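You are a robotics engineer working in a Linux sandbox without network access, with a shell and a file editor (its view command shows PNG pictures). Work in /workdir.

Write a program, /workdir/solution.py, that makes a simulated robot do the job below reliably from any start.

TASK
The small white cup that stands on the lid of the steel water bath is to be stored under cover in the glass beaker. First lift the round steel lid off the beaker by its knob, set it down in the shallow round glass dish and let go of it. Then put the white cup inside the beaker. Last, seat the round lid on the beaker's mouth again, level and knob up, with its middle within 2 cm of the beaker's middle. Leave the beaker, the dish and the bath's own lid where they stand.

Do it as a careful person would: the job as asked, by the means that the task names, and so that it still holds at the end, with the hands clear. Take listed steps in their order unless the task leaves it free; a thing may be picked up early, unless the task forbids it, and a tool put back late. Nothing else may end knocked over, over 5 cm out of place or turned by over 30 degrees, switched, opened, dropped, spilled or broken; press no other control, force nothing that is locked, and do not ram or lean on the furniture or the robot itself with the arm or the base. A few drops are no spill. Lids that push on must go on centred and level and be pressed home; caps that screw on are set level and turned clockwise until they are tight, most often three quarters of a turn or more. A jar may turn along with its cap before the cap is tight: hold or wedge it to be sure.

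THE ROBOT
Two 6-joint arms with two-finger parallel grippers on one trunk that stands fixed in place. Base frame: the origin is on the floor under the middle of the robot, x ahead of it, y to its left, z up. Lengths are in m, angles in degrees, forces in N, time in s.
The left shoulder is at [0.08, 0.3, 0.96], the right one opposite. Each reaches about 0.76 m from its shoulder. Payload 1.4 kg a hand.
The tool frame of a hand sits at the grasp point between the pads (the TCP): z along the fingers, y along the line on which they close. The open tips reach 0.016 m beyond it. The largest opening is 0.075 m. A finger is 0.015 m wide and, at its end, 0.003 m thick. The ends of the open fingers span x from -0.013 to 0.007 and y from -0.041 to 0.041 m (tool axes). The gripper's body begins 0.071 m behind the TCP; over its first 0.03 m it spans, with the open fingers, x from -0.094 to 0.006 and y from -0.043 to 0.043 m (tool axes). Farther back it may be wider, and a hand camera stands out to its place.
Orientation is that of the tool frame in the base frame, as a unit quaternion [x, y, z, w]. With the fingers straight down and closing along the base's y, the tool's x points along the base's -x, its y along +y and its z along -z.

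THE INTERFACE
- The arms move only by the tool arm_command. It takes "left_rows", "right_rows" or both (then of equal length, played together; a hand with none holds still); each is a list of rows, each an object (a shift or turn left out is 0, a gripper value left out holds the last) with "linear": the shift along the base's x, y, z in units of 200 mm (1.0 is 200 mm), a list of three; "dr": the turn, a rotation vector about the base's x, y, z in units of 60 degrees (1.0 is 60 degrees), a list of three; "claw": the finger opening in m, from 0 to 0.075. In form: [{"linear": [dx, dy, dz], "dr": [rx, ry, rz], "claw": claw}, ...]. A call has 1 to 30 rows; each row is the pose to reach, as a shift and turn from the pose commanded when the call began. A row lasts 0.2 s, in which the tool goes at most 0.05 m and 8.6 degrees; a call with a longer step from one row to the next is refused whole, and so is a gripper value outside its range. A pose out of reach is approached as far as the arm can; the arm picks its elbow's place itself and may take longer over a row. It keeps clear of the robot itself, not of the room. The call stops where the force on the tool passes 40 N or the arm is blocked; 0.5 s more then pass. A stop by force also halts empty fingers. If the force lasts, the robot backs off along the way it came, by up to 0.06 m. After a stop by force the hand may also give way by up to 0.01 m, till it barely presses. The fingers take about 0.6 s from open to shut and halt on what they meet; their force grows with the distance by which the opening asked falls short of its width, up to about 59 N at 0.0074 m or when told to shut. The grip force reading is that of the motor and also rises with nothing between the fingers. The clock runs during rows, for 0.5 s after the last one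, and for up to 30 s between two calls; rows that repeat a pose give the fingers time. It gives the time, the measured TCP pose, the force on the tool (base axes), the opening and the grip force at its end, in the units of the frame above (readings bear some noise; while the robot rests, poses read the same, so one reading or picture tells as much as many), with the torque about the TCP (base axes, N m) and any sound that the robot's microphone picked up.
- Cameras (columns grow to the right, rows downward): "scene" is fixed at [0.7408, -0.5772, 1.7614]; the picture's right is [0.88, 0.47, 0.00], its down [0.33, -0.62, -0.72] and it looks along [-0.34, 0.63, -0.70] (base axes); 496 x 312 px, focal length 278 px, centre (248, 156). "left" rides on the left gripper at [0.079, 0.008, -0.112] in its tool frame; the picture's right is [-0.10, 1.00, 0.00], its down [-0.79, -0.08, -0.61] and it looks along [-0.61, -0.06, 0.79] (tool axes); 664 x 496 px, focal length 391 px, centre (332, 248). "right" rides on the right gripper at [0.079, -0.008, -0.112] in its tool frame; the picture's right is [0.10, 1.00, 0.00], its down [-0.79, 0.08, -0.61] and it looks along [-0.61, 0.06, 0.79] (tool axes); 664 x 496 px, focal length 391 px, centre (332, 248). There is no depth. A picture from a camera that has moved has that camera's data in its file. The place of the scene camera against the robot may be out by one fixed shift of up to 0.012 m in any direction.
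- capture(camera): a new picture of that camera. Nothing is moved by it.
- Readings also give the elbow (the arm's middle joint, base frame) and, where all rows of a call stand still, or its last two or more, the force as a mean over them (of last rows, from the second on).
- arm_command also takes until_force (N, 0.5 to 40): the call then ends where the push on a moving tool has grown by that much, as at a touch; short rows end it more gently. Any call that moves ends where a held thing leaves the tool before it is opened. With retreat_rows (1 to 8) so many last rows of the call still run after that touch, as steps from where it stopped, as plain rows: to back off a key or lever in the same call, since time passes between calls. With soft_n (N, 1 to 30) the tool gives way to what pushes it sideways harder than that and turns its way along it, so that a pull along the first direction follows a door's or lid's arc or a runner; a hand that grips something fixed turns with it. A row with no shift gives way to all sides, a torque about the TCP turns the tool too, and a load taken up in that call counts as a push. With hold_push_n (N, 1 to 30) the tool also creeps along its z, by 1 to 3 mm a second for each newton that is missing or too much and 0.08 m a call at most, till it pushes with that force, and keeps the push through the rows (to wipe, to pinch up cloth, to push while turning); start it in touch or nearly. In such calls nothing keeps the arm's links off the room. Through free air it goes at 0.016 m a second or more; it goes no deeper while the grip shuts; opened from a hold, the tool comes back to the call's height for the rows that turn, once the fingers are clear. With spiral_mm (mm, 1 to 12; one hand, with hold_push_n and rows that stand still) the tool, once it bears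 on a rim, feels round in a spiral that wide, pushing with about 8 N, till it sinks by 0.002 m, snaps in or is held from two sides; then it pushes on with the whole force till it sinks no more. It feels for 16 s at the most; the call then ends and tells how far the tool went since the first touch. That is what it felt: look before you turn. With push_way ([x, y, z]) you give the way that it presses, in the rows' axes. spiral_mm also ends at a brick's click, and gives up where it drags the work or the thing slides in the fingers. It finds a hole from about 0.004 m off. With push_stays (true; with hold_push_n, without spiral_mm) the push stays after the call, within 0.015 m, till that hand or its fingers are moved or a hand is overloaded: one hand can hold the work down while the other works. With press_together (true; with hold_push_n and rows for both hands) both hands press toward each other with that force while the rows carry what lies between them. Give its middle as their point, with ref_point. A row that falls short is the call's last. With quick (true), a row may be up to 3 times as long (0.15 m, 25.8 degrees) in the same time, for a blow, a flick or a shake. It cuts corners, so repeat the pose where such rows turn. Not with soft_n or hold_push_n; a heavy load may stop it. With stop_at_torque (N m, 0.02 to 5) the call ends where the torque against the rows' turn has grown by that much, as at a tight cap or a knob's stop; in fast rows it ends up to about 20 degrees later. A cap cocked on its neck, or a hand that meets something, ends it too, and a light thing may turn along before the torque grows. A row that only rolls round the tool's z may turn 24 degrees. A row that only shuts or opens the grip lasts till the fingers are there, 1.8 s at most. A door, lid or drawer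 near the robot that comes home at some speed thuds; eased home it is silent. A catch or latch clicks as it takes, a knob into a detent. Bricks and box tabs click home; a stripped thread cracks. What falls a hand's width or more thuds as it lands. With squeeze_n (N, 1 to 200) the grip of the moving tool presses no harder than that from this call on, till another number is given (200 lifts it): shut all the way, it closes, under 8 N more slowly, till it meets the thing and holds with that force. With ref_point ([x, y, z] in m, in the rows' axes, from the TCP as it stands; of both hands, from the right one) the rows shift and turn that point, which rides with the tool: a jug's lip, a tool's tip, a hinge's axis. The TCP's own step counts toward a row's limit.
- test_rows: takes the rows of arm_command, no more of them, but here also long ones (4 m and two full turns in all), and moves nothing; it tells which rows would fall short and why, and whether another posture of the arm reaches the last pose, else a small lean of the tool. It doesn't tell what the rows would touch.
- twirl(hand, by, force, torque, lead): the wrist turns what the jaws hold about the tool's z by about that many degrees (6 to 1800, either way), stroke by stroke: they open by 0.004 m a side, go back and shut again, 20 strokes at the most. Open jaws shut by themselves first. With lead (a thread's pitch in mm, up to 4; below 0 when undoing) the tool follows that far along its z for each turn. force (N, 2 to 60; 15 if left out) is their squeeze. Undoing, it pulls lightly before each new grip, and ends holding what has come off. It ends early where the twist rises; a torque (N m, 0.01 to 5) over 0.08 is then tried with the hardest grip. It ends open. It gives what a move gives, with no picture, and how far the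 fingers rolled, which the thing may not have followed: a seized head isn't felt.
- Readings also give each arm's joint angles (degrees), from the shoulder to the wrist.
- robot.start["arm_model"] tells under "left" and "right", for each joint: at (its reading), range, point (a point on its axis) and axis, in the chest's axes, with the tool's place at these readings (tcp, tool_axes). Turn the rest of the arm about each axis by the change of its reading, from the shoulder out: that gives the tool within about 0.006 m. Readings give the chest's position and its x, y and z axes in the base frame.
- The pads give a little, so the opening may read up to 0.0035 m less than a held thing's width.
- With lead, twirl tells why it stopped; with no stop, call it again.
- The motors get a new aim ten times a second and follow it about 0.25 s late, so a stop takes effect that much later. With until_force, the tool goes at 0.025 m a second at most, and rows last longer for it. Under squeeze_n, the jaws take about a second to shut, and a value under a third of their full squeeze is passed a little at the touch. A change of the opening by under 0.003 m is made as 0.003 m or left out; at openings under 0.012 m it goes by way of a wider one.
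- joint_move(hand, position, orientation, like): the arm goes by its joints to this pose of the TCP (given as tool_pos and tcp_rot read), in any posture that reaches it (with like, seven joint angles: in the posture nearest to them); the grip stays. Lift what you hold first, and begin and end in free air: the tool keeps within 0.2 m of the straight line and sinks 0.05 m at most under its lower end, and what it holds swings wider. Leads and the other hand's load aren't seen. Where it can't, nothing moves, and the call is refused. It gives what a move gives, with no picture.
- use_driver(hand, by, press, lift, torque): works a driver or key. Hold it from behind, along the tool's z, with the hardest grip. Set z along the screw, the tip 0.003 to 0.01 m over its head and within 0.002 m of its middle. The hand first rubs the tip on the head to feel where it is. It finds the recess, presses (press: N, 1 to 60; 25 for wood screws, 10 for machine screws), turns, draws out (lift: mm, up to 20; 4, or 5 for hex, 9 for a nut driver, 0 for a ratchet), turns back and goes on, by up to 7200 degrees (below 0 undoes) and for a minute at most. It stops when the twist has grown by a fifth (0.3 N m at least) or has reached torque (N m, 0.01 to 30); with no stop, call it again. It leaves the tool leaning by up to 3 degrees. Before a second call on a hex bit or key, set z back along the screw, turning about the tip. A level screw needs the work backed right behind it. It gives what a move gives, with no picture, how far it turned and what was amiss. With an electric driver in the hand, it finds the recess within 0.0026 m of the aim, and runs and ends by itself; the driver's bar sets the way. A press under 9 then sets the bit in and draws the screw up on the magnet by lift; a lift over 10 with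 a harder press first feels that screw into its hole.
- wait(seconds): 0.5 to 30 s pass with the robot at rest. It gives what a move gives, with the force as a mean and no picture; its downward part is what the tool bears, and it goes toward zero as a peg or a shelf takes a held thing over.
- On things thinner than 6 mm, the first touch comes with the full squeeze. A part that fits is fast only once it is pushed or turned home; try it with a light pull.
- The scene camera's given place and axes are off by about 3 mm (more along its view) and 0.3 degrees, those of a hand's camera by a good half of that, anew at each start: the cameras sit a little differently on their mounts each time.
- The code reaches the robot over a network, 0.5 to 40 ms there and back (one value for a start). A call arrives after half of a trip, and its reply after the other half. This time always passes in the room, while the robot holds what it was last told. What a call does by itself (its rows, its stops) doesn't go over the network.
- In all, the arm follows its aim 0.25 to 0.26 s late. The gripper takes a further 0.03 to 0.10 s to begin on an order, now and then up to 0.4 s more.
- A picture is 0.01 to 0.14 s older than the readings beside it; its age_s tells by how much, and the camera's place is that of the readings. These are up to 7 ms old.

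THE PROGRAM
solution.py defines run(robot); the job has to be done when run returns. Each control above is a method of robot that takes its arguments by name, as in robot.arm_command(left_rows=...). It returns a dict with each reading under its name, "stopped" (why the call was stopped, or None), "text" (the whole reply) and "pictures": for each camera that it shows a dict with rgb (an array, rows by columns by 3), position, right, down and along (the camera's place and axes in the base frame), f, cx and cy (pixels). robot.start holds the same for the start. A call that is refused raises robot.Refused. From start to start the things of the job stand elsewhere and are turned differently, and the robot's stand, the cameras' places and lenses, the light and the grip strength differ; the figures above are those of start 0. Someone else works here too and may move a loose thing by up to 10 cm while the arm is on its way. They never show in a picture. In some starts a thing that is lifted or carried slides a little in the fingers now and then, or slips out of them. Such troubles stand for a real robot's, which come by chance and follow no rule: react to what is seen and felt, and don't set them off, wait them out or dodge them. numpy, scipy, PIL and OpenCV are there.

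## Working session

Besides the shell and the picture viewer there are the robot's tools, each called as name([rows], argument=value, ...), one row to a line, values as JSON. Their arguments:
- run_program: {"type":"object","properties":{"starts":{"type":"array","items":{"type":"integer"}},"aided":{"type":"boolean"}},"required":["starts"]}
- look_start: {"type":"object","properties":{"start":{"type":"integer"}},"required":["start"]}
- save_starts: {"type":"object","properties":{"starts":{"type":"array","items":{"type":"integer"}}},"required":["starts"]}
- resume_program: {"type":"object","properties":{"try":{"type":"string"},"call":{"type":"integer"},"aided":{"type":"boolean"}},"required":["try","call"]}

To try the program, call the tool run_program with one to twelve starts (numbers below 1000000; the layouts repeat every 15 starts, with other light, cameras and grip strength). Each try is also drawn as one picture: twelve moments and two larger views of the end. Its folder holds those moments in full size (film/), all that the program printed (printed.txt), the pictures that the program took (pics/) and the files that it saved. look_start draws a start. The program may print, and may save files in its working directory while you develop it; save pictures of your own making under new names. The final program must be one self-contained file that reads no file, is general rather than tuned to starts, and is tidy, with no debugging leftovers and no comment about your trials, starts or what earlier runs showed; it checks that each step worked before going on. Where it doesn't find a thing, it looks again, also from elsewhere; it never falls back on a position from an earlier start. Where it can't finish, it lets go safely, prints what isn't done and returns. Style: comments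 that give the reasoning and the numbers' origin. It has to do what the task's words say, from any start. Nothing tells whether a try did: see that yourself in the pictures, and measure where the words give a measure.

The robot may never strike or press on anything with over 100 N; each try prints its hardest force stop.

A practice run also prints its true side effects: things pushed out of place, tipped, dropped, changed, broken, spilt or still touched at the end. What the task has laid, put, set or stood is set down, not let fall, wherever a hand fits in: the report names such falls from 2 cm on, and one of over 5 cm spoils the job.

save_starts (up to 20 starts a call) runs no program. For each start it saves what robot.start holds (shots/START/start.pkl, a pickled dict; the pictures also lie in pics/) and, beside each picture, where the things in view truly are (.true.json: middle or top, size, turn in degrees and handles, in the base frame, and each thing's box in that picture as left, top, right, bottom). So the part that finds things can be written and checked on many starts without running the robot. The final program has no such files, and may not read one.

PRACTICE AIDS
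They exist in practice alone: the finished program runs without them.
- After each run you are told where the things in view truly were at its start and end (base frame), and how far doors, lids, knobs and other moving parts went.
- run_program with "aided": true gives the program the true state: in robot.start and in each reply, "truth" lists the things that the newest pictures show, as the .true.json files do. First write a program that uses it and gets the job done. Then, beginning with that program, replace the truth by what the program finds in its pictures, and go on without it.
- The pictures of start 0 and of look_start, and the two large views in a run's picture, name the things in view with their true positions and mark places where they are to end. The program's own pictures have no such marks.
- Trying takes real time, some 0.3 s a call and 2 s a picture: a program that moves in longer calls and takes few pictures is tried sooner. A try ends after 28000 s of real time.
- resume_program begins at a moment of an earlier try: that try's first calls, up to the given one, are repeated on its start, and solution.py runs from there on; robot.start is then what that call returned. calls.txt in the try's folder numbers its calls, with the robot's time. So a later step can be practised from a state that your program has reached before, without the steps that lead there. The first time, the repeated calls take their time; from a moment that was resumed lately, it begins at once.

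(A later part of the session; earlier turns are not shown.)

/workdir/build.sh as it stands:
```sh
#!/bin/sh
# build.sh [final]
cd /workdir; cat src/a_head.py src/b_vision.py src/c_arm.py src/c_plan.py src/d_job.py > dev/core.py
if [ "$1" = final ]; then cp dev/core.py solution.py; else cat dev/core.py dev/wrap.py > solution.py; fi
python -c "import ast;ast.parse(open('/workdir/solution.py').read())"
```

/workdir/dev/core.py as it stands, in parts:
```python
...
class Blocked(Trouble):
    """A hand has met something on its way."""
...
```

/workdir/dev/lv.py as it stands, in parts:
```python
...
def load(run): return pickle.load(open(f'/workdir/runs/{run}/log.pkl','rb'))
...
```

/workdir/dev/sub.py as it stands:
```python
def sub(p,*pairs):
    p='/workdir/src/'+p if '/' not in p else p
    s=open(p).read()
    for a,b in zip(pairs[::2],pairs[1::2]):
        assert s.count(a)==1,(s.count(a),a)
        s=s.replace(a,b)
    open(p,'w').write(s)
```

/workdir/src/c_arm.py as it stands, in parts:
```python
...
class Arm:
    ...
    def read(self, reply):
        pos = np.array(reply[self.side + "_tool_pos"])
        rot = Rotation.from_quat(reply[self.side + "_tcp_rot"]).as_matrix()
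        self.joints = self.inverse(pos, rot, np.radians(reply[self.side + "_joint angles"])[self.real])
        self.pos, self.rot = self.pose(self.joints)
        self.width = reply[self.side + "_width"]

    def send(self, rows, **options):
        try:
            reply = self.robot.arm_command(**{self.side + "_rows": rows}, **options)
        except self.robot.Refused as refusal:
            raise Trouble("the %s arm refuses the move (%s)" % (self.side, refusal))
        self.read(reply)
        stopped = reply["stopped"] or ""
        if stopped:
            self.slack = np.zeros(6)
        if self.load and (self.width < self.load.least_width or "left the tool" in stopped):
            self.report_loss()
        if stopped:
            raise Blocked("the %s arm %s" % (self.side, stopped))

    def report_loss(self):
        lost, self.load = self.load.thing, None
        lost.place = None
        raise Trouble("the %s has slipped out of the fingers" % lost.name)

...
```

```bash
cd /workdir && python - <<'EOF'
exec(open('dev/sub.py').read())
sub('c_arm.py','''        if self.load and (self.width < self.load.least_width or "left the tool" in stopped):
            self.report_loss()
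        if stopped:
            raise Blocked("the %s arm %s" % (self.side, stopped))
''','''        if self.load and (self.width < self.load.least_width or "left the tool" in stopped):
            self.report_loss()
        if stopped:
            raise (Trouble if "left the tool" in stopped else Blocked)("the %s arm %s" % (self.side, stopped))
''')
EOF
./build.sh
```

```text
(no output)
```

run_program(starts=[88,89,90,91,92,94,95,96,97,98,99,100], aided=true)

```text
start 88: the program ran to its end; ended at 178 s after 127 calls; force stops 0; side effects: none; picture: runs/039_start88/film.png
truly, at the start (base frame, m): plug middle [0.461, -0.084, 1.008], turned 43.0 degrees; petri dish middle [0.493, -0.346, 0.907], turned 80.0 degrees; small white cup middle [0.569, 0.435, 1.198], turned -90.0 degrees; lab beaker middle [0.46, -0.085, 0.947], turned 43.0 degrees; steel bath lid middle [0.565, 0.26, 1.207], turned -90.0 degrees; air pump middle [0.433, 0.604, 0.949], turned -15.0 degrees; rotameter valve middle [0.56, 0.503, 1.288], turned to 0.0 degrees (shut 0.0, open 270.0)
truly, at the end (base frame, m): plug middle [0.461, -0.084, 1.008], turned 43.0 degrees; petri dish middle [0.492, -0.347, 0.907], turned 80.0 degrees; small white cup middle [0.473, -0.086, 0.915], turned -75.0 degrees; lab beaker middle [0.461, -0.085, 0.947], turned 44.0 degrees; steel bath lid middle [0.565, 0.26, 1.207], turned -90.0 degrees; rotameter valve middle [0.56, 0.503, 1.288], turned to 0.0 degrees (shut 0.0, open 270.0)
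truly, parts that move: rotameter valve turns from 0 (shut) to 270 (open) degrees: 0 at the start, 0 to 0 on the way, 0 at the end; warming bath switch turns from -10 (shut) to 10 (open) degrees: 10 at the start, 10 to 10 on the way, 10 at the end; warming bath temperature knob turns from 0 (shut) to 270 (open) degrees: 98 at the start, 98 to 98 on the way, 98 at the end; centre boss thumb screw turns from 0 (shut) to 180 (open) degrees: -0 at the start, -0 to -0 on the way, -0 at the end; upper boss thumb screw turns from 0 (shut) to 180 (open) degrees: -0 at the start, -0 to -0 on the way, -0 at the end; lower boss wing screw turns from 0 (shut) to 180 (open) degrees: 0 at the start, 0 to 0 on the way, 0 at the end; lower boss thumb screw turns from 0 (shut) to 180 (open) degrees: -0 at the start, -0 to -0 on the way, -0 at the end; centre boss wing screw turns from 0 (shut) to 180 (open) degrees: 0 at the start, 0 to 0 on the way, 0 at the end
Done: the cup is under cover.

start 89: the program ran to its end; ended at 158 s after 118 calls; force stops 0; side effects: none; picture: runs/039_start89/film.png
truly, at the start (base frame, m): plug middle [0.387, -0.158, 1.008], turned 116.0 degrees; petri dish middle [0.472, -0.335, 0.907], turned 102.0 degrees; small white cup middle [0.569, 0.385, 1.198], turned -90.0 degrees; lab beaker middle [0.388, -0.16, 0.947], turned 116.0 degrees; steel bath lid middle [0.565, 0.21, 1.207], turned -90.0 degrees; air pump middle [0.433, 0.554, 0.949], turned -15.0 degrees; rotameter valve middle [0.56, 0.453, 1.288], turned to 0.0 degrees (shut 0.0, open 270.0)
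truly, at the end (base frame, m): plug middle [0.386, -0.16, 1.008], turned 120.0 degrees; petri dish middle [0.472, -0.337, 0.907], turned 102.0 degrees; small white cup middle [0.397, -0.17, 0.915], turned -84.0 degrees; lab beaker middle [0.389, -0.16, 0.947], turned 116.0 degrees; steel bath lid middle [0.565, 0.21, 1.207], turned -90.0 degrees; rotameter valve middle [0.56, 0.453, 1.288], turned to 0.0 degrees (shut 0.0, open 270.0); air pump middle [0.433, 0.554, 0.949], turned -15.0 degrees; lower boss thumb screw middle [0.652, 0.538, 1.114], turned to -0.0 degrees (shut 0.0, open 180.0)
truly, parts that move: rotameter valve turns from 0 (shut) to 270 (open) degrees: 0 at the start, 0 to 0 on the way, 0 at the end; lower boss thumb screw turns from 0 (shut) to 180 (open) degrees: -0 at the start, -0 to -0 on the way, -0 at the end; air pump knob turns from 0 (shut) to 270 (open) degrees: 0 at the start, 0 to 0 on the way, 0 at the end; centre boss thumb screw turns from 0 (shut) to 180 (open) degrees: -0 at the start, -0 to -0 on the way, -0 at the end; warming bath switch turns from -10 (shut) to 10 (open) degrees: 10 at the start, 10 to 10 on the way, 10 at the end; lower boss wing screw turns from 0 (shut) to 180 (open) degrees: 0 at the start, 0 to 0 on the way, 0 at the end; warming bath temperature knob turns from 0 (shut) to 270 (open) degrees: 98 at the start, 98 to 98 on the way, 98 at the end; centre boss wing screw turns from 0 (shut) to 180 (open) degrees: 0 at the start, 0 to 0 on the way, 0 at the end
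Done: the cup is under cover.

start 90: the program ran to its end; ended at 184 s after 129 calls; force stops 0; side effects: none; picture: runs/039_start90/film.png
truly, at the start (base frame, m): plug middle [0.593, -0.172, 1.008], turned -115.0 degrees; petri dish middle [0.447, -0.264, 0.907], turned 127.0 degrees; small white cup middle [0.619, 0.335, 1.198], turned -90.0 degrees; lab beaker middle [0.594, -0.17, 0.947], turned -115.0 degrees; air pump middle [0.483, 0.504, 0.949], turned -15.0 degrees; outer rig lead middle [0.384, 0.697, 0.781]
truly, at the end (base frame, m): plug middle [0.592, -0.172, 1.008], turned -113.0 degrees; petri dish middle [0.447, -0.263, 0.907], turned 127.0 degrees; small white cup middle [0.603, -0.174, 0.915], turned -89.0 degrees; lab beaker middle [0.594, -0.17, 0.947], turned -116.0 degrees; air pump middle [0.483, 0.504, 0.949], turned -15.0 degrees; steel bath lid middle [0.615, 0.16, 1.207], turned -90.0 degrees; rotameter valve middle [0.61, 0.403, 1.288], turned to 0.0 degrees (shut 0.0, open 270.0)
truly, parts that move: rotameter valve turns from 0 (shut) to 270 (open) degrees: 0 at the start, 0 to 0 on the way, 0 at the end; air pump knob turns from 0 (shut) to 270 (open) degrees: 0 at the start, 0 to 0 on the way, 0 at the end; centre boss thumb screw turns from 0 (shut) to 180 (open) degrees: -0 at the start, -0 to -0 on the way, -0 at the end; upper boss thumb screw turns from 0 (shut) to 180 (open) degrees: -0 at the start, -0 to -0 on the way, -0 at the end; lower boss thumb screw turns from 0 (shut) to 180 (open) degrees: -0 at the start, -0 to -0 on the way, -0 at the end; lower boss wing screw turns from 0 (shut) to 180 (open) degrees: 0 at the start, 0 to 0 on the way, 0 at the end; upper boss wing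 screw turns from 0 (shut) to 180 (open) degrees: 0 at the start, 0 to 0 on the way, 0 at the end; centre boss wing screw turns from 0 (shut) to 180 (open) degrees: 0 at the start, 0 to 0 on the way, 0 at the end
Done: the cup is under cover.

start 91: the program ran to its end; ended at 165 s after 125 calls; force stops 0; side effects: none; picture: runs/039_start91/film.png
truly, at the start (base frame, m): plug middle [0.464, -0.189, 1.008], turned -140.0 degrees; petri dish middle [0.474, -0.405, 0.907], turned 120.0 degrees; small white cup middle [0.619, 0.335, 1.198], turned -90.0 degrees; lab beaker middle [0.465, -0.188, 0.947], turned -139.0 degrees; air pump middle [0.483, 0.504, 0.949], turned -15.0 degrees; outer rig lead middle [0.384, 0.697, 0.781]
truly, at the end (base frame, m): plug middle [0.465, -0.19, 1.008], turned -139.0 degrees; petri dish middle [0.474, -0.404, 0.907], turned 120.0 degrees; small white cup middle [0.464, -0.187, 0.915], turned -75.0 degrees; lab beaker middle [0.468, -0.19, 0.947], turned -143.0 degrees; air pump middle [0.483, 0.504, 0.949], turned -15.0 degrees; steel bath lid middle [0.615, 0.16, 1.207], turned -90.0 degrees; rotameter valve middle [0.61, 0.403, 1.288], turned to 0.0 degrees (shut 0.0, open 270.0)
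truly, parts that move: rotameter valve turns from 0 (shut) to 270 (open) degrees: 0 at the start, 0 to 0 on the way, 0 at the end; air pump knob turns from 0 (shut) to 270 (open) degrees: 0 at the start, 0 to 0 on the way, 0 at the end; centre boss thumb screw turns from 0 (shut) to 180 (open) degrees: -0 at the start, -0 to -0 on the way, -0 at the end; upper boss thumb screw turns from 0 (shut) to 180 (open) degrees: -0 at the start, -0 to -0 on the way, -0 at the end; lower boss thumb screw turns from 0 (shut) to 180 (open) degrees: -0 at the start, -0 to -0 on the way, -0 at the end; lower boss wing screw turns from 0 (shut) to 180 (open) degrees: 0 at the start, 0 to 0 on the way, 0 at the end; upper boss wing screw turns from 0 (shut) to 180 (open) degrees: 0 at the start, 0 to 0 on the way, 0 at the end; centre boss wing screw turns from 0 (shut) to 180 (open) degrees: 0 at the start, 0 to 0 on the way, 0 at the end
Done: the cup is under cover.

start 92: the program ran to its end; ended at 191 s after 149 calls; force stops 0; side effects: none; picture: runs/039_start92/film.png
truly, at the start (base frame, m): plug middle [0.514, -0.16, 1.008], turned -122.0 degrees; petri dish middle [0.534, -0.368, 0.907], turned 72.0 degrees; small white cup middle [0.619, 0.335, 1.198], turned -90.0 degrees; lab beaker middle [0.515, -0.158, 0.947], turned -122.0 degrees; air pump middle [0.483, 0.504, 0.949], turned -15.0 degrees; outer rig lead middle [0.384, 0.697, 0.781]; inner rig lead middle [0.387, 0.722, 0.779]
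truly, at the end (base frame, m): plug middle [0.513, -0.16, 1.008], turned -123.0 degrees; petri dish middle [0.536, -0.367, 0.907], turned 72.0 degrees; small white cup middle [0.524, -0.164, 0.915], turned -78.0 degrees; lab beaker middle [0.516, -0.159, 0.947], turned -123.0 degrees; air pump middle [0.483, 0.504, 0.949], turned -15.0 degrees; steel bath lid middle [0.615, 0.16, 1.207], turned -90.0 degrees; rotameter valve middle [0.61, 0.403, 1.288], turned to 0.0 degrees (shut 0.0, open 270.0)
truly, parts that move: rotameter valve turns from 0 (shut) to 270 (open) degrees: 0 at the start, 0 to 0 on the way, 0 at the end; air pump knob turns from 0 (shut) to 270 (open) degrees: 0 at the start, 0 to 0 on the way, 0 at the end; centre boss thumb screw turns from 0 (shut) to 180 (open) degrees: -0 at the start, -0 to -0 on the way, -0 at the end; upper boss thumb screw turns from 0 (shut) to 180 (open) degrees: -0 at the start, -0 to -0 on the way, -0 at the end; upper boss wing screw turns from 0 (shut) to 180 (open) degrees: 0 at the start, 0 to 0 on the way, 0 at the end; lower boss wing screw turns from 0 (shut) to 180 (open) degrees: 0 at the start, 0 to 0 on the way, 0 at the end; centre boss wing screw turns from 0 (shut) to 180 (open) degrees: 0 at the start, 0 to 0 on the way, 0 at the end; lower boss thumb screw turns from 0 (shut) to 180 (open) degrees: -0 at the start, -0 to -0 on the way, -0 at the end
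Trouble: the cup has been moved.
Done: the cup is under cover.

start 94: the program ran to its end; ended at 177 s after 133 calls; force stops 0; side effects: none; picture: runs/039_start94/film.png
truly, at the start (base frame, m): plug middle [0.516, -0.089, 1.008], turned 9.0 degrees; petri dish middle [0.373, -0.208, 0.907], turned -36.0 degrees; small white cup middle [0.569, 0.385, 1.198], turned -90.0 degrees; lab beaker middle [0.514, -0.089, 0.947], turned 9.0 degrees; steel bath lid middle [0.565, 0.21, 1.207], turned -90.0 degrees; air pump middle [0.433, 0.554, 0.949], turned -15.0 degrees; rotameter valve middle [0.56, 0.453, 1.288], turned to 0.0 degrees (shut 0.0, open 270.0)
truly, at the end (base frame, m): plug middle [0.514, -0.09, 1.008], turned 9.0 degrees; petri dish middle [0.373, -0.208, 0.907], turned -36.0 degrees; small white cup middle [0.53, -0.095, 0.915], turned -74.0 degrees; lab beaker middle [0.515, -0.09, 0.947], turned 9.0 degrees; steel bath lid middle [0.565, 0.21, 1.207], turned -90.0 degrees; rotameter valve middle [0.56, 0.453, 1.288], turned to 0.0 degrees (shut 0.0, open 270.0); air pump middle [0.433, 0.554, 0.949], turned -15.0 degrees
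truly, parts that move: rotameter valve turns from 0 (shut) to 270 (open) degrees: 0 at the start, 0 to 0 on the way, 0 at the end; lower boss thumb screw turns from 0 (shut) to 180 (open) degrees: -0 at the start, -0 to -0 on the way, -0 at the end; air pump knob turns from 0 (shut) to 270 (open) degrees: 0 at the start, 0 to 0 on the way, 0 at the end; warming bath switch turns from -10 (shut) to 10 (open) degrees: 10 at the start, 10 to 10 on the way, 10 at the end; lower boss wing screw turns from 0 (shut) to 180 (open) degrees: 0 at the start, 0 to 0 on the way, 0 at the end; warming bath temperature knob turns from 0 (shut) to 270 (open) degrees: 98 at the start, 98 to 98 on the way, 98 at the end; centre boss thumb screw turns from 0 (shut) to 180 (open) degrees: -0 at the start, -0 to -0 on the way, -0 at the end; centre boss wing screw turns from 0 (shut) to 180 (open) degrees: 0 at the start, 0 to 0 on the way, 0 at the end
Trouble: the cup has been moved.
Done: the cup is under cover.

start 95: the program ran to its end; ended at 222 s after 121 calls; force stops 0; side effects: none; picture: runs/039_start95/film.png
truly, at the start (base frame, m): plug middle [0.527, -0.103, 1.008], turned 127.0 degrees; petri dish middle [0.392, -0.236, 0.907], turned 23.0 degrees; small white cup middle [0.569, 0.435, 1.198], turned -90.0 degrees; lab beaker middle [0.528, -0.104, 0.947], turned 127.0 degrees; steel bath lid middle [0.565, 0.26, 1.207], turned -90.0 degrees; air pump middle [0.433, 0.604, 0.949], turned -15.0 degrees; rotameter valve middle [0.56, 0.503, 1.288], turned to 0.0 degrees (shut 0.0, open 270.0)
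truly, at the end (base frame, m): plug middle [0.393, -0.237, 0.917], turned 115.0 degrees; petri dish middle [0.392, -0.236, 0.907], turned 22.0 degrees; small white cup middle [0.625, 0.361, 1.198], turned -111.0 degrees; lab beaker middle [0.528, -0.104, 0.947], turned 127.0 degrees; steel bath lid middle [0.565, 0.26, 1.207], turned -90.0 degrees; rotameter valve middle [0.56, 0.503, 1.288], turned to 0.0 degrees (shut 0.0, open 270.0); air pump middle [0.433, 0.604, 0.949], turned -15.0 degrees
truly, parts that move: rotameter valve turns from 0 (shut) to 270 (open) degrees: 0 at the start, 0 to 0 on the way, 0 at the end; warming bath switch turns from -10 (shut) to 10 (open) degrees: 10 at the start, 10 to 10 on the way, 10 at the end; centre boss thumb screw turns from 0 (shut) to 180 (open) degrees: -0 at the start, -0 to -0 on the way, -0 at the end; upper boss thumb screw turns from 0 (shut) to 180 (open) degrees: -0 at the start, -0 to -0 on the way, -0 at the end; lower boss thumb screw turns from 0 (shut) to 180 (open) degrees: -0 at the start, -0 to -0 on the way, -0 at the end; upper boss wing screw turns from 0 (shut) to 180 (open) degrees: 0 at the start, 0 to 0 on the way, 0 at the end; warming bath temperature knob turns from 0 (shut) to 270 (open) degrees: 98 at the start, 98 to 98 on the way, 98 at the end; lower boss wing screw turns from 0 (shut) to 180 (open) degrees: 0 at the start, 0 to 0 on the way, 0 at the end
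Trouble: the fingers have missed the cup.
Trouble: the hand does not fit in to the cup.
Trouble: the handle of the bath's lid is not made out.
Trouble: the handle of the bath's lid is not made out.
Trouble: the hand does not fit in to the cup.
Trouble: the hand does not fit in to the cup.
Trouble: the hand does not fit in to the cup.
Trouble: the hand does not fit in to the cup.
Trouble: the handle of the bath's lid is not made out.
Trouble: the handle of the bath's lid is not made out.
Trouble: the hand does not fit in to the cup.
Trouble: the hand does not fit in to the cup.
Not done: put the cup in the beaker; seat the lid on the beaker.

start 96: the program ran to its end; ended at 164 s after 120 calls; force stops 0; side effects: none; picture: runs/039_start96/film.png
truly, at the start (base frame, m): plug middle [0.454, -0.244, 1.008], turned 62.0 degrees; petri dish middle [0.596, -0.353, 0.907], turned -56.0 degrees; small white cup middle [0.619, 0.335, 1.198], turned -90.0 degrees; lab beaker middle [0.453, -0.246, 0.947], turned 63.0 degrees; air pump middle [0.483, 0.504, 0.949], turned -15.0 degrees; air pump knob middle [0.468, 0.503, 1.004], turned to 0.0 degrees (shut 0.0, open 270.0)
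truly, at the end (base frame, m): plug middle [0.451, -0.244, 1.008], turned 63.0 degrees; petri dish middle [0.596, -0.353, 0.907], turned -56.0 degrees; small white cup middle [0.466, -0.244, 0.915], turned -99.0 degrees; lab beaker middle [0.453, -0.246, 0.947], turned 63.0 degrees; air pump knob middle [0.468, 0.503, 1.004], turned to 0.0 degrees (shut 0.0, open 270.0); air pump middle [0.483, 0.504, 0.949], turned -15.0 degrees; steel bath lid middle [0.615, 0.16, 1.207], turned -90.0 degrees; rotameter valve middle [0.61, 0.403, 1.288], turned to 0.0 degrees (shut 0.0, open 270.0)
truly, parts that move: air pump knob turns from 0 (shut) to 270 (open) degrees: 0 at the start, 0 to 0 on the way, 0 at the end; rotameter valve turns from 0 (shut) to 270 (open) degrees: 0 at the start, 0 to 0 on the way, 0 at the end; upper boss thumb screw turns from 0 (shut) to 180 (open) degrees: -0 at the start, -0 to -0 on the way, -0 at the end; centre boss thumb screw turns from 0 (shut) to 180 (open) degrees: -0 at the start, -0 to -0 on the way, -0 at the end; upper boss wing screw turns from 0 (shut) to 180 (open) degrees: 0 at the start, 0 to 0 on the way, 0 at the end; lower boss thumb screw turns from 0 (shut) to 180 (open) degrees: -0 at the start, -0 to -0 on the way, -0 at the end; lower boss wing screw turns from 0 (shut) to 180 (open) degrees: 0 at the start, 0 to 0 on the way, 0 at the end; centre boss wing screw turns from 0 (shut) to 180 (open) degrees: 0 at the start, 0 to 0 on the way, 0 at the end
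Done: the cup is under cover.

start 97: the program ran to its end; ended at 161 s after 96 calls; force stops 0; side effects: none; picture: runs/039_start97/film.png
truly, at the start (base frame, m): plug middle [0.513, -0.386, 1.008], turned 111.0 degrees; petri dish middle [0.467, -0.498, 0.907], turned -93.0 degrees; small white cup middle [0.619, 0.235, 1.198], turned -90.0 degrees; lab beaker middle [0.514, -0.388, 0.947], turned 111.0 degrees; air pump middle [0.483, 0.404, 0.949], turned -15.0 degrees; air pump knob middle [0.468, 0.403, 1.004], turned to 0.0 degrees (shut 0.0, open 270.0); outer rig lead middle [0.384, 0.597, 0.781]; inner rig lead middle [0.387, 0.622, 0.779]; beige pump hose middle [0.661, 0.537, 0.913]
truly, at the end (base frame, m): plug middle [0.469, -0.498, 0.917], turned 103.0 degrees; petri dish middle [0.467, -0.498, 0.907], turned -93.0 degrees; small white cup middle [0.619, 0.235, 1.198], turned -90.0 degrees; lab beaker middle [0.514, -0.388, 0.947], turned 111.0 degrees; air pump knob middle [0.468, 0.403, 1.004], turned to 0.0 degrees (shut 0.0, open 270.0); air pump middle [0.483, 0.404, 0.949], turned -15.0 degrees; rotameter valve middle [0.61, 0.303, 1.288], turned to 0.0 degrees (shut 0.0, open 270.0); steel bath lid middle [0.615, 0.06, 1.207], turned -90.0 degrees
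truly, parts that move: air pump knob turns from 0 (shut) to 270 (open) degrees: 0 at the start, 0 to 0 on the way, 0 at the end; rotameter valve turns from 0 (shut) to 270 (open) degrees: 0 at the start, 0 to 0 on the way, 0 at the end; lower boss thumb screw turns from 0 (shut) to 180 (open) degrees: -0 at the start, -0 to -0 on the way, -0 at the end; centre boss thumb screw turns from 0 (shut) to 180 (open) degrees: -0 at the start, -0 to -0 on the way, -0 at the end; upper boss wing screw turns from 0 (shut) to 180 (open) degrees: 0 at the start, 0 to 0 on the way, 0 at the end; lower boss wing screw turns from 0 (shut) to 180 (open) degrees: 0 at the start, 0 to 0 on the way, 0 at the end; upper boss thumb screw turns from 0 (shut) to 180 (open) degrees: -0 at the start, -0 to -0 on the way, -0 at the end; centre boss wing screw turns from 0 (shut) to 180 (open) degrees: 0 at the start, 0 to 0 on the way, 0 at the end
Trouble: the handle of the bath's lid is not made out.
Trouble: the handle of the bath's lid is not made out.
Trouble: the handle of the bath's lid is not made out.
Trouble: the handle of the bath's lid is not made out.
Trouble: the handle of the bath's lid is not made out.
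Trouble: the handle of the bath's lid is not made out.
Trouble: the handle of the bath's lid is not made out.
Trouble: the handle of the bath's lid is not made out.
Trouble: the handle of the bath's lid is not made out.
Trouble: the handle of the bath's lid is not made out.
Trouble: the handle of the bath's lid is not made out.
Trouble: the handle of the bath's lid is not made out.
Not done: put the cup in the beaker; seat the lid on the beaker.

start 98: the program ran to its end; ended at 179 s after 133 calls; force stops 0; side effects: none; picture: runs/039_start98/film.png
truly, at the start (base frame, m): plug middle [0.519, -0.132, 1.008], turned -120.0 degrees; petri dish middle [0.579, -0.313, 0.907], turned -53.0 degrees; small white cup middle [0.619, 0.335, 1.198], turned -90.0 degrees; lab beaker middle [0.52, -0.13, 0.947], turned -120.0 degrees; air pump middle [0.483, 0.504, 0.949], turned -15.0 degrees; air pump knob middle [0.468, 0.503, 1.004], turned to 0.0 degrees (shut 0.0, open 270.0); outer rig lead middle [0.384, 0.697, 0.781]; inner rig lead middle [0.387, 0.722, 0.779]
truly, at the end (base frame, m): plug middle [0.52, -0.131, 1.008], turned -125.0 degrees; petri dish middle [0.579, -0.314, 0.907], turned -53.0 degrees; small white cup middle [0.532, -0.137, 0.915], turned -109.0 degrees; lab beaker middle [0.521, -0.131, 0.947], turned -120.0 degrees; air pump knob middle [0.468, 0.503, 1.004], turned to 0.0 degrees (shut 0.0, open 270.0); air pump middle [0.483, 0.504, 0.949], turned -15.0 degrees; steel bath lid middle [0.615, 0.16, 1.207], turned -90.0 degrees; rotameter valve middle [0.61, 0.403, 1.288], turned to 0.0 degrees (shut 0.0, open 270.0)
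truly, parts that move: air pump knob turns from 0 (shut) to 270 (open) degrees: 0 at the start, 0 to 0 on the way, 0 at the end; rotameter valve turns from 0 (shut) to 270 (open) degrees: 0 at the start, 0 to 0 on the way, 0 at the end; upper boss thumb screw turns from 0 (shut) to 180 (open) degrees: -0 at the start, -0 to -0 on the way, -0 at the end; centre boss thumb screw turns from 0 (shut) to 180 (open) degrees: -0 at the start, -0 to -0 on the way, -0 at the end; upper boss wing screw turns from 0 (shut) to 180 (open) degrees: 0 at the start, 0 to 0 on the way, 0 at the end; lower boss wing screw turns from 0 (shut) to 180 (open) degrees: 0 at the start, 0 to 0 on the way, 0 at the end; centre boss wing screw turns from 0 (shut) to 180 (open) degrees: 0 at the start, 0 to 0 on the way, 0 at the end; warming bath switch turns from -10 (shut) to 10 (open) degrees: 10 at the start, 10 to 10 on the way, 10 at the end
Done: the cup is under cover.

start 99: the program ran to its end; ended at 242 s after 167 calls; force stops 0; side effects: none; picture: runs/039_start99/film.png
truly, at the start (base frame, m): plug middle [0.504, -0.114, 1.008], turned 4.0 degrees; petri dish middle [0.384, -0.216, 0.907], turned -41.0 degrees; small white cup middle [0.569, 0.385, 1.198], turned -90.0 degrees; lab beaker middle [0.502, -0.114, 0.947], turned 4.0 degrees; steel bath lid middle [0.565, 0.21, 1.207], turned -90.0 degrees; air pump knob middle [0.418, 0.553, 1.004], turned to 0.0 degrees (shut 0.0, open 270.0); air pump middle [0.433, 0.554, 0.949], turned -15.0 degrees; rotameter valve middle [0.56, 0.453, 1.288], turned to 0.0 degrees (shut 0.0, open 270.0)
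truly, at the end (base frame, m): plug middle [0.504, -0.115, 1.008], turned 12.0 degrees; petri dish middle [0.384, -0.217, 0.907], turned -41.0 degrees; small white cup middle [0.519, -0.119, 0.915], turned -151.0 degrees; lab beaker middle [0.503, -0.114, 0.947], turned 3.0 degrees; steel bath lid middle [0.565, 0.21, 1.207], turned -90.0 degrees; air pump knob middle [0.418, 0.553, 1.004], turned to 0.0 degrees (shut 0.0, open 270.0); rotameter valve middle [0.56, 0.453, 1.288], turned to 0.0 degrees (shut 0.0, open 270.0); air pump middle [0.433, 0.554, 0.949], turned -15.0 degrees
truly, parts that move: air pump knob turns from 0 (shut) to 270 (open) degrees: 0 at the start, 0 to 0 on the way, 0 at the end; rotameter valve turns from 0 (shut) to 270 (open) degrees: 0 at the start, 0 to 0 on the way, 0 at the end; lower boss thumb screw turns from 0 (shut) to 180 (open) degrees: -0 at the start, -0 to -0 on the way, -0 at the end; upper boss thumb screw turns from 0 (shut) to 180 (open) degrees: -0 at the start, -0 to -0 on the way, -0 at the end; centre boss thumb screw turns from 0 (shut) to 180 (open) degrees: -0 at the start, -0 to -0 on the way, -0 at the end; warming bath switch turns from -10 (shut) to 10 (open) degrees: 10 at the start, 10 to 10 on the way, 10 at the end; upper boss wing screw turns from 0 (shut) to 180 (open) degrees: 0 at the start, 0 to 0 on the way, 0 at the end; lower boss wing screw turns from 0 (shut) to 180 (open) degrees: 0 at the start, 0 to 0 on the way, 0 at the end
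Trouble: the cup has been moved.
Trouble: the lid has slipped out of the fingers.
Done: the cup is under cover.

start 100: the program ran to its end; ended at 166 s after 128 calls; force stops 0; side effects: none; picture: runs/039_start100/film.png
truly, at the start (base frame, m): plug middle [0.466, -0.143, 1.008], turned -177.0 degrees; petri dish middle [0.511, -0.297, 0.907], turned -151.0 degrees; small white cup middle [0.619, 0.335, 1.198], turned -90.0 degrees; lab beaker middle [0.468, -0.143, 0.947], turned -177.0 degrees; air pump middle [0.483, 0.504, 0.949], turned -15.0 degrees; air pump knob middle [0.468, 0.503, 1.004], turned to 0.0 degrees (shut 0.0, open 270.0); outer rig lead middle [0.384, 0.697, 0.781]
truly, at the end (base frame, m): plug middle [0.471, -0.141, 1.008], turned -173.0 degrees; petri dish middle [0.511, -0.295, 0.907], turned -151.0 degrees; small white cup middle [0.473, -0.154, 0.915], turned -82.0 degrees; lab beaker middle [0.471, -0.141, 0.947], turned -176.0 degrees; air pump knob middle [0.468, 0.503, 1.004], turned to 0.0 degrees (shut 0.0, open 270.0); air pump middle [0.483, 0.504, 0.949], turned -15.0 degrees; steel bath lid middle [0.615, 0.16, 1.207], turned -90.0 degrees; rotameter valve middle [0.61, 0.403, 1.288], turned to 0.0 degrees (shut 0.0, open 270.0)
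truly, parts that move: air pump knob turns from 0 (shut) to 270 (open) degrees: 0 at the start, 0 to 0 on the way, 0 at the end; rotameter valve turns from 0 (shut) to 270 (open) degrees: 0 at the start, 0 to 0 on the way, 0 at the end; upper boss thumb screw turns from 0 (shut) to 180 (open) degrees: -0 at the start, -0 to -0 on the way, -0 at the end; centre boss thumb screw turns from 0 (shut) to 180 (open) degrees: -0 at the start, -0 to -0 on the way, -0 at the end; upper boss wing screw turns from 0 (shut) to 180 (open) degrees: 0 at the start, 0 to 0 on the way, 0 at the end; lower boss thumb screw turns from 0 (shut) to 180 (open) degrees: -0 at the start, -0 to -0 on the way, -0 at the end; lower boss wing screw turns from 0 (shut) to 180 (open) degrees: 0 at the start, 0 to 0 on the way, 0 at the end; centre boss wing screw turns from 0 (shut) to 180 (open) degrees: 0 at the start, 0 to 0 on the way, 0 at the end
Done: the cup is under cover.
```

```bash
cd /workdir; python dev/lv.py 039_start97 0 75 -f | cut -c1-200; cp dev/b.png dev/b97.png; echo; python dev/lv.py 039_start95 55 135 | cut -c1-200
```

```text
15s #13 calib right [0.94, 0.19, -1.06] [-0.0859, 0.1342, -0.0766]
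15s #13 edge 0.362
15s #13 search DISH 0.11 err [184.1,1136.5,-0.6]
15s #13 search DISH 0.66 err [0.3,-7.4,-2.9]
15s #13 search COVERED 0.24 err [72.2,914.3,3.0]
15s #13 search LID 0.35 err [57.6,880.7,0.6]
15s #13 search COVERED 0.36 err [4.8,-7.1,-3.9]
15s #13 search LID 0.32 err [-9.5,-6.5,4.6]
24s #22 calib left [5.44, 0.13, -1.69] [-2.8992, -0.838, 2.3364]
24s #22 handle 0.10 chg [-9.9,57.8,2.8] err [-34.9,157.8,2.8] true cup [0.0,0.0,0.0] 0
24s #22 handle 0.12 chg [-63.0,138.4,3.2] err [-88.0,238.4,3.2] true cup [0.0,0.0,0.0] 0
24s #22 handle 0.19 chg [25.9,-95.8,-5.9] err [0.9,4.2,-5.9] true cup [0.0,0.0,0.0] 0
32s #24 handle 0.13 chg [-6.2,75.7,1.1] err [-31.2,175.7,1.1] true cup [0.0,0.0,0.0] 0
32s #24 choose right [-5, 32, 0] take_lid
35s #25 right claw 0.05 -> 0.05 0.0
39s #28 track COVERED 0.50 err [1.8,-3.2,-1.8] chg [-3.0,3.9,2.1]
42s #31 track COVERED 0.46 err [0.3,-2.9,-0.2] chg [-1.6,0.4,1.7]
45s #32 right claw 0.0 -> 0.0194 21.7
49s #36 fit_held LID 0.33 err [0.3,-4.0,-0.7] tilt [ 2.7 -0.1] slid [-1.4,-0.6,0.3]
49s #36 track DISH 0.54 err [1.3,-4.1,-1.0] chg [1.0,3.3,1.9]
54s #40 right claw 0.04 -> 0.0396 0.1
55s #42 track LID 0.33 err [0.5,-6.0,0.6] chg [1.2,-1.9,2.6]
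55s #42 fit_held LID 0.34 err [0.9,-6.1,0.5] tilt [-0.4  0.5] slid [0.4,-0.1,-0.1]
59s #45 handle 0.13 chg [7.3,-2.9,1.4] err [-25.4,165.3,3.2] true cup [0.0,0.0,0.0] 0
59s #45 search CUP_FRO 0.43 err [0.8,-0.0,-6.7]
63s #47 handle 0.10 chg [1.3,-2.2,-2.1] err [-24.1,163.0,1.1] true cup [0.0,0.0,0.0] 0
63s #47 track CUP_FRO 0.46 err [6.6,1.0,-5.5] chg [4.6,3.3,-6.6]
69s #49 handle 0.01 chg [-3.5,0.0,-1.6] err [-27.6,163.0,-0.5] true cup [0.0,0.0,0.0] 0
69s #49 TROUBLE the handle of the bath's lid is not made out look_over_bath<aim_at_cup<reach_for_cup
74s #51 handle 0.11 chg [-6.1,7.6,0.3] err [-30.2,170.7,1.5] true cup [0.0,0.0,0.0] 0
74s #51 search CUP_FRO 0.47 err [0.8,2.9,-6.0]

57s #44 handle 0.21 chg [-0.8,2.6,1.0] err [-2.9,-3.1,-1.9] true cup [0.0,0.0,0.0] 0
57s #44 search CUP_FRO 0.44 err [-1.0,-5.6,-0.6]
60s #46 handle 0.26 chg [0.3,2.1,-1.0] err [-2.6,-1.0,-2.9] true cup [0.0,0.0,0.0] 0
60s #46 track CUP_FRO 0.43 err [4.3,-5.8,-0.9] chg [5.1,-2.3,1.9]
60s #46 plan [4,-4,0] [-24, 86, 4] 0.037 start [6,-3,11] way [-82,37,80] stroke None room 9
63s #47 left claw 0.037 -> 0.0371 0.1
76s #57 left claw 0.0 -> 0.0 28.2
78s #58 left claw 0.0371 -> 0.0371 0.1
78s #58 TROUBLE the fingers have missed the cup seize<reach_for_cup<stow_cup
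87s #66 handle 0.23 chg [0.3,-4.1,0.5] err [-2.3,-5.0,-2.4] true cup [56.0,-74.0,0.0] 0
87s #66 search CUP_FRO 0.39 err [-2.9,-6.6,-1.4]
94s #68 handle 0.15 chg [0.8,2.2,-0.7] err [-1.6,-2.9,-3.0] true cup [56.0,-74.0,0.0] 0
94s #68 track CUP_FRO 0.40 err [4.3,-6.0,-0.6] chg [6.5,-1.5,2.4]
94s #68 plan [59,-77,0] [-3, 64, 24] 0.037 start [3,0,11] way [-90,5,45] stroke None room -9
94s #68 TROUBLE the hand does not fit in to the cup reach_for_cup<stow_cup<attempt
99s #70 handle 0.20 chg [-1.5,0.5,0.9] err [-3.0,-2.4,-2.1] true cup [56.0,-74.0,0.0] 0
99s #70 search CUP_FRO 0.42 err [2.3,-3.7,-1.8]
104s #72 handle 0.22 chg [0.9,-1.3,1.7] err [-2.1,-3.7,-0.4] true cup [56.0,-74.0,0.0] 0
104s #72 track CUP_FRO 0.43 err [0.7,-4.9,-0.4] chg [-2.5,0.0,-0.0]
110s #74 handle 0.06 chg [2.2,0.4,1.7] err [0.1,-3.2,1.2] true cup [56.0,-74.0,0.0] 0
110s #74 TROUBLE the handle of the bath's lid is not made out look_over_bath<aim_at_cup<reach_for_cup
114s #76 handle 0.24 chg [-1.0,0.6,-0.8] err [-3.1,-3.1,-1.2] true cup [56.0,-74.0,0.0] 0
114s #76 search CUP_FRO 0.43 err [2.5,-4.7,-0.9]
119s #78 handle 0.21 chg [1.7,-0.7,1.0] err [-1.3,-3.8,-0.2] true cup [56.0,-74.0,0.0] 0
119s #78 track CUP_FRO 0.40 err [0.1,-5.7,-0.3] chg [-4.1,-0.3,-0.0]
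126s #80 handle 0.04 chg [0.3,0.4,2.0] err [-1.1,-3.4,1.8] true cup [56.0,-74.0,0.0] 0
126s #80 TROUBLE the handle of the bath's lid is not made out look_over_bath<aim_at_cup<reach_for_cup
130s #82 handle 0.24 chg [-1.8,1.0,-0.8] err [-3.2,-2.8,-1.0] true cup [56.0,-74.0,0.0] 0
130s #82 search CUP_FRO 0.37 err [-0.3,-4.1,-0.1]
135s #84 handle 0.22 chg [3.5,-1.0,0.1] err [0.4,-3.8,-0.9] true cup [56.0,-74.0,0.0] 0
135s #84 track CUP_FRO 0.44 err [1.3,-5.3,-0.2] chg [-1.9,-0.2,0.7]
135s #84 plan [58,-76,0] [0, 64, 24] 0.037 start [3,0,11] way [-90,0,45] stroke None room -9
135s #84 TROUBLE the hand does not fit in to the cup reach_for_cup<stow_cup<attempt
```

View /workdir/dev/b97.png

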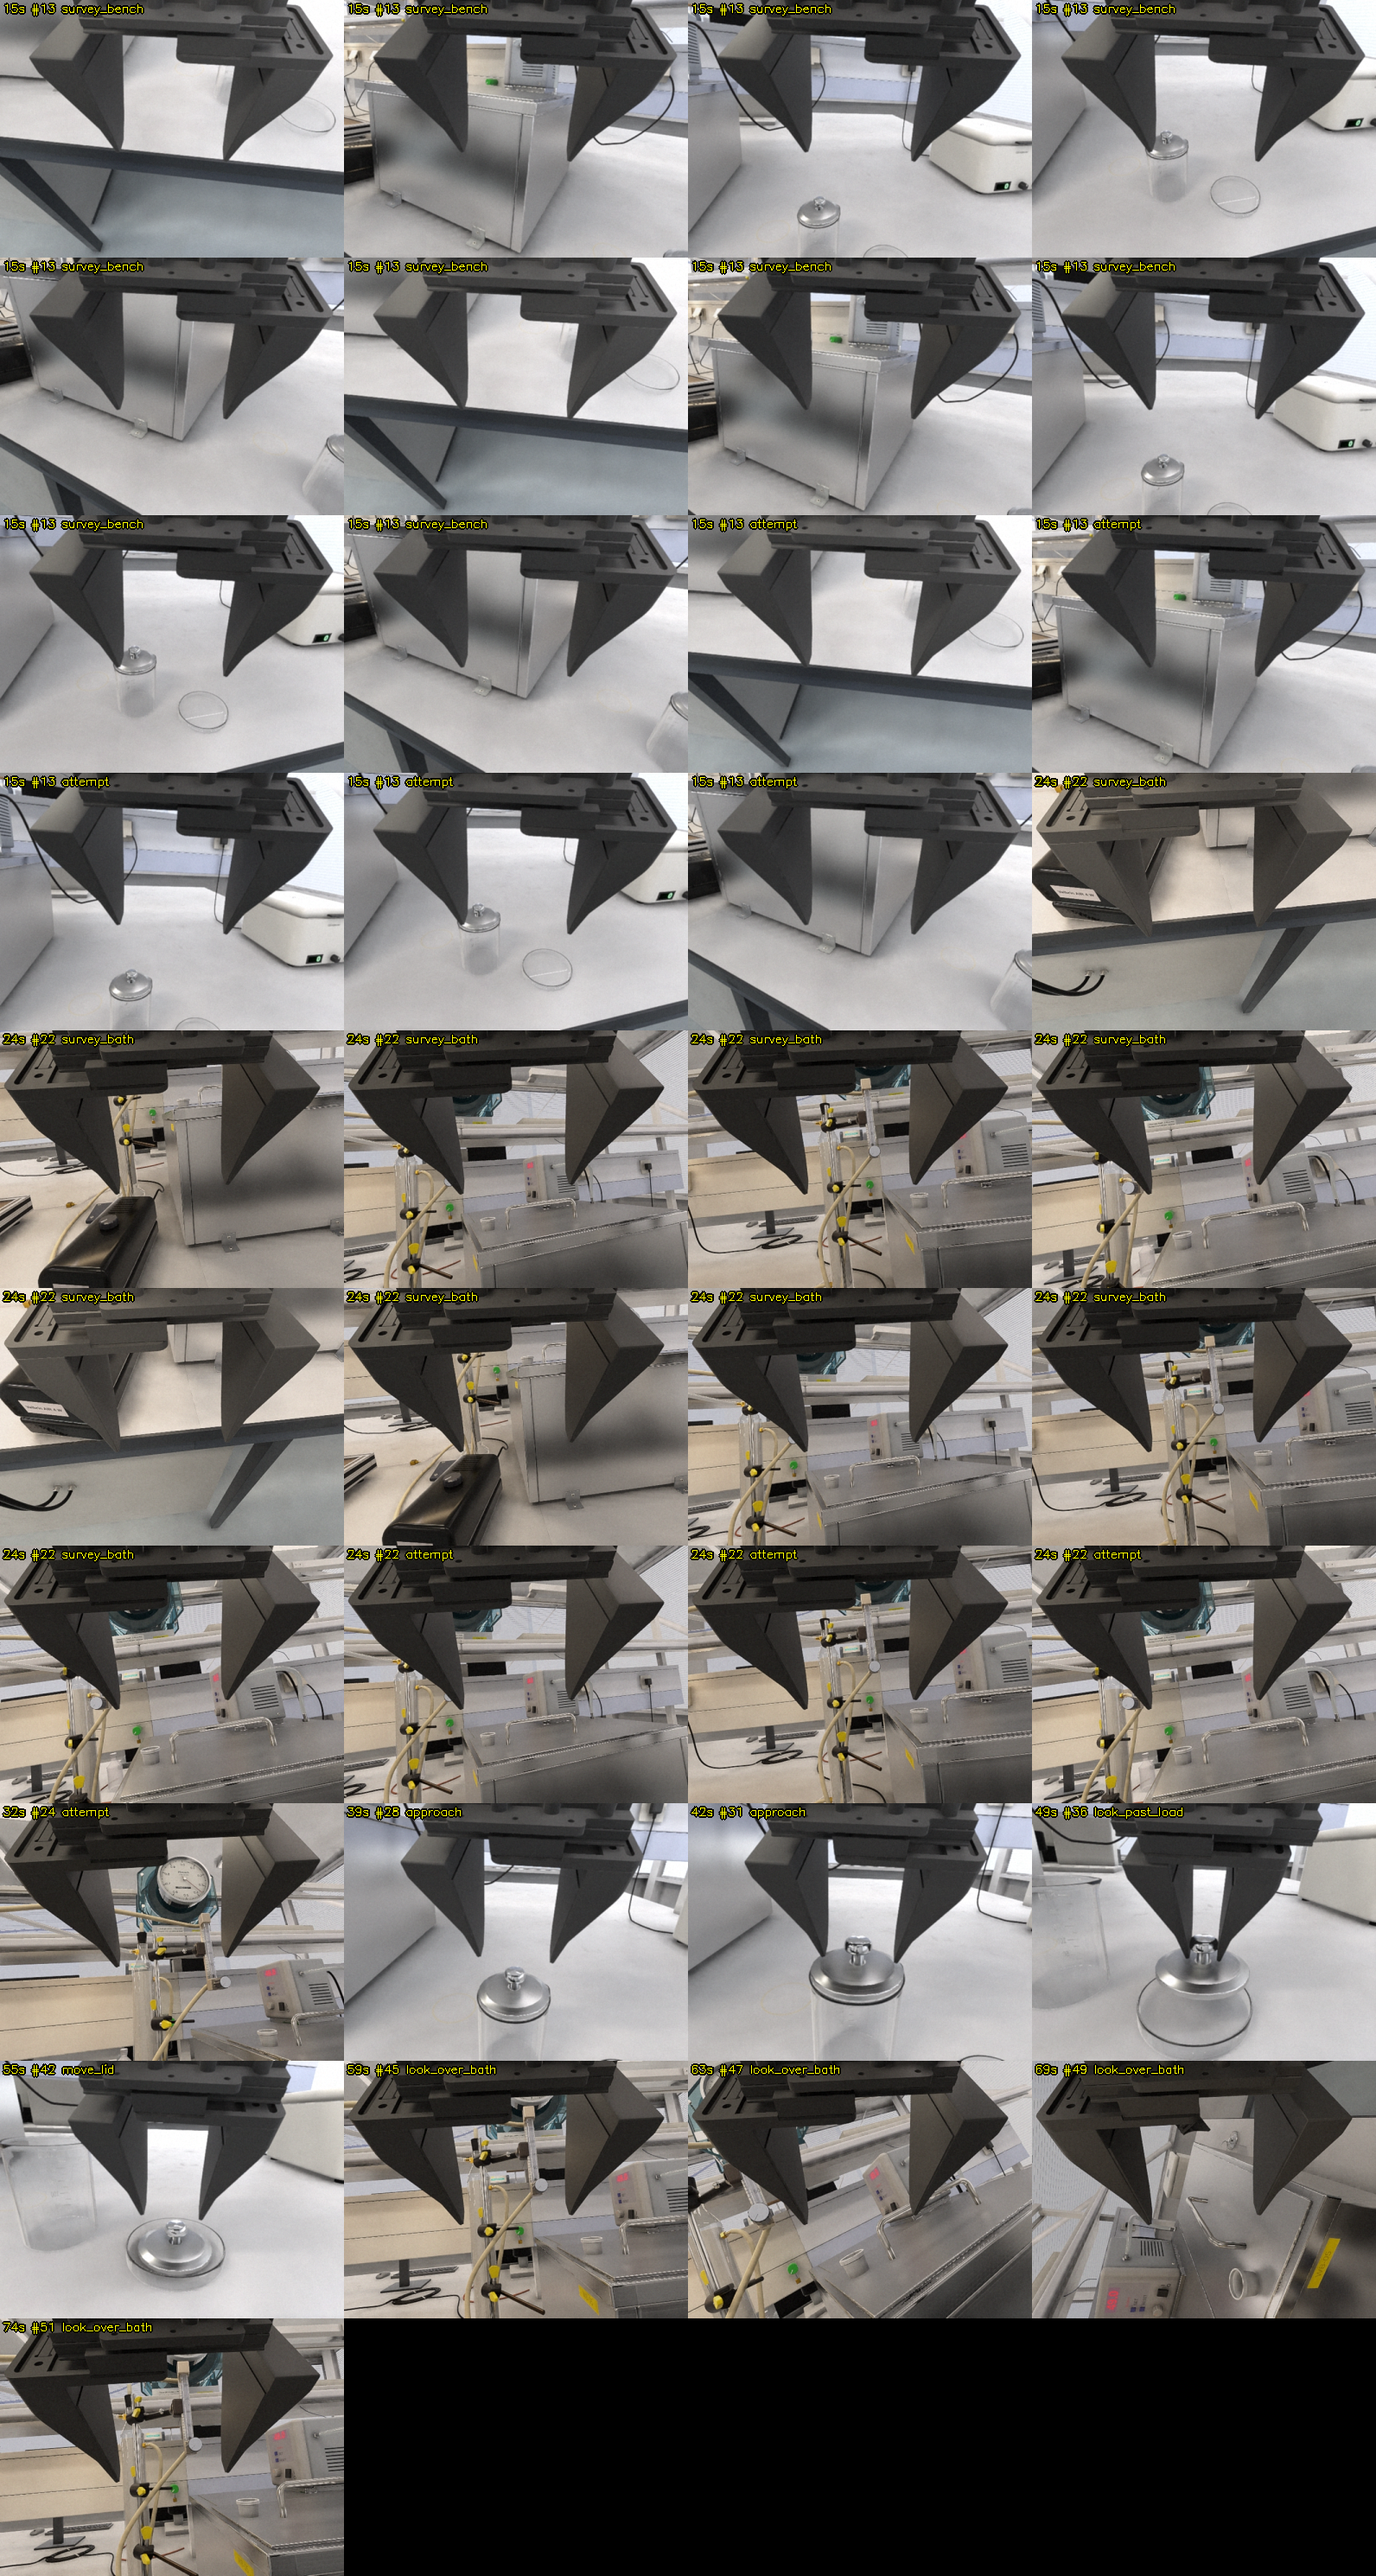

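```bash
cd /workdir && python dev/lv.py 039_start95 55 115 -f -q >/dev/null; cat dev/surv.py; cat dev/map.py; ls dev
```

```text
import sys; sys.path.insert(0,'/workdir/dev')
from lv import *
import glob
CY={**{k:(.619,.335) for k in (0,1,2,3,6,8,10)},7:(.619,.235),**{k:(.569,.385) for k in (4,9,14)},5:(.569,.435),13:(.569,.435),11:(.569,.285),12:(.569,.285)}
for f in sorted(glob.glob('/workdir/runs/%s*/log.pkl'%sys.argv[1])):
    run=f.split('/')[-2]; k=int(run.split('start')[1])%15; L=pickle.load(open(f,'rb')); foot=np.r_[CY[k],1.187]+[-.024,-.035,0]
    R=[e[4] for e in L if e[0]=='fit_handle' and 'survey' in e[5]]
    if any(np.linalg.norm(r[0]-foot)>.012 or r[1]<.13 for r in R): print(k,run,*['%.2f%s'%(r[1],((r[0]-foot)*1e3).round().astype(int).tolist()) for r in R])
import pickle,sys,time
exec(open('/workdir/dev/core.py').read())
class R0: start=pickle.load(open('/workdir/shots/0/start.pkl','rb'))
l=Arm(R0,'left')
first=np.array([[.619,.335,1.187],[.569,.385,1.187],[.619,.235,1.187],[.569,.435,1.187]][int(sys.argv[1])]); foot=first+[-.024,-.035,0]
X=range(10,100,12)
print('    ',*['%16d'%x for x in X])
for y in (12,0,-12,-24,-36,-48,-60,-72):
    o=[]
    for x in X:
        if np.hypot(x,y)>103: continue
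        P=BathPlanner(l,foot,first+np.r_[x,y,0]/1e3,.002); g=P.grip(); s='g%.0f'%(g.room*1e3)
        if g.room<=.0045:
            w,p=max((P.push(*m) for m in PUSHES),key=lambda o:o[0]); s+=' %s%.0f(%.0f,%.0f)'%('p' if w>-.5 else 'x',p.room*1e3,*p.stroke[:2]*1e3)
        o.append('%16s'%s)
    print('%4d'%y,*o,flush=True)
a.png
a35.png
arm0.py
b.png
b35.png
b97.png
band.py
base.py
bathfits.pkl
bathviews.pkl
bk.py
bk2.py
c.png
clear.py
cmd.py
core.py
cover.py
crop.png
crop.py
cupfit.py
cupv.py
d_job_old.py
depth.py
depth2.py
depth3.py
e1.py
e2.py
e3.py
elb.py
errs.py
f1.py
f2.py
feas.py
feas2.py
feas3.py
fitplay.py
fitplay2.py
fr.py
fuse.py
g.txt
g0.txt
g1.txt
gmap.py
hfit.py
hprof.py
hshow.py
htest.py
hv.py
hv2.py
hv3.py
hyst.py
jerr.py
jobs.py
jv.py
kin.py
lookpose.py
lv.py
lviews.py
m0.png
m1.png
m2.png
m3.png
manh.py
map.py
mk.sh
mont.py
mot.py
obs.pkl
old_left.pkl
picpose.py
pinch.py
pmap.py
r.txt
r0.pkl
r1.pkl
r1.py
recov.py
resume.py
rq.py
sheet.py
sim.py
slips.py
src_v17
sub.py
surv.py
t1.py
t10.py
t11.py
t12.py
t13.py
t14.py
t15.py
t16.py
t17.py
t2.py
t3.py
t4.py
t5.py
t6.py
t7.py
t8.py
t9.py
t_motion.py
tips.py
tmp.py
tri.py
trk.py
trk2.py
util.py
views.pkl
vis0.py
vis1.py
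vt.py
wm.py
wrap.py
x1.py
x2.py
x3.py
x4.py
x5.py
x6.py
x7.py
x8.py
x9.py
z.py
zoom.py
```

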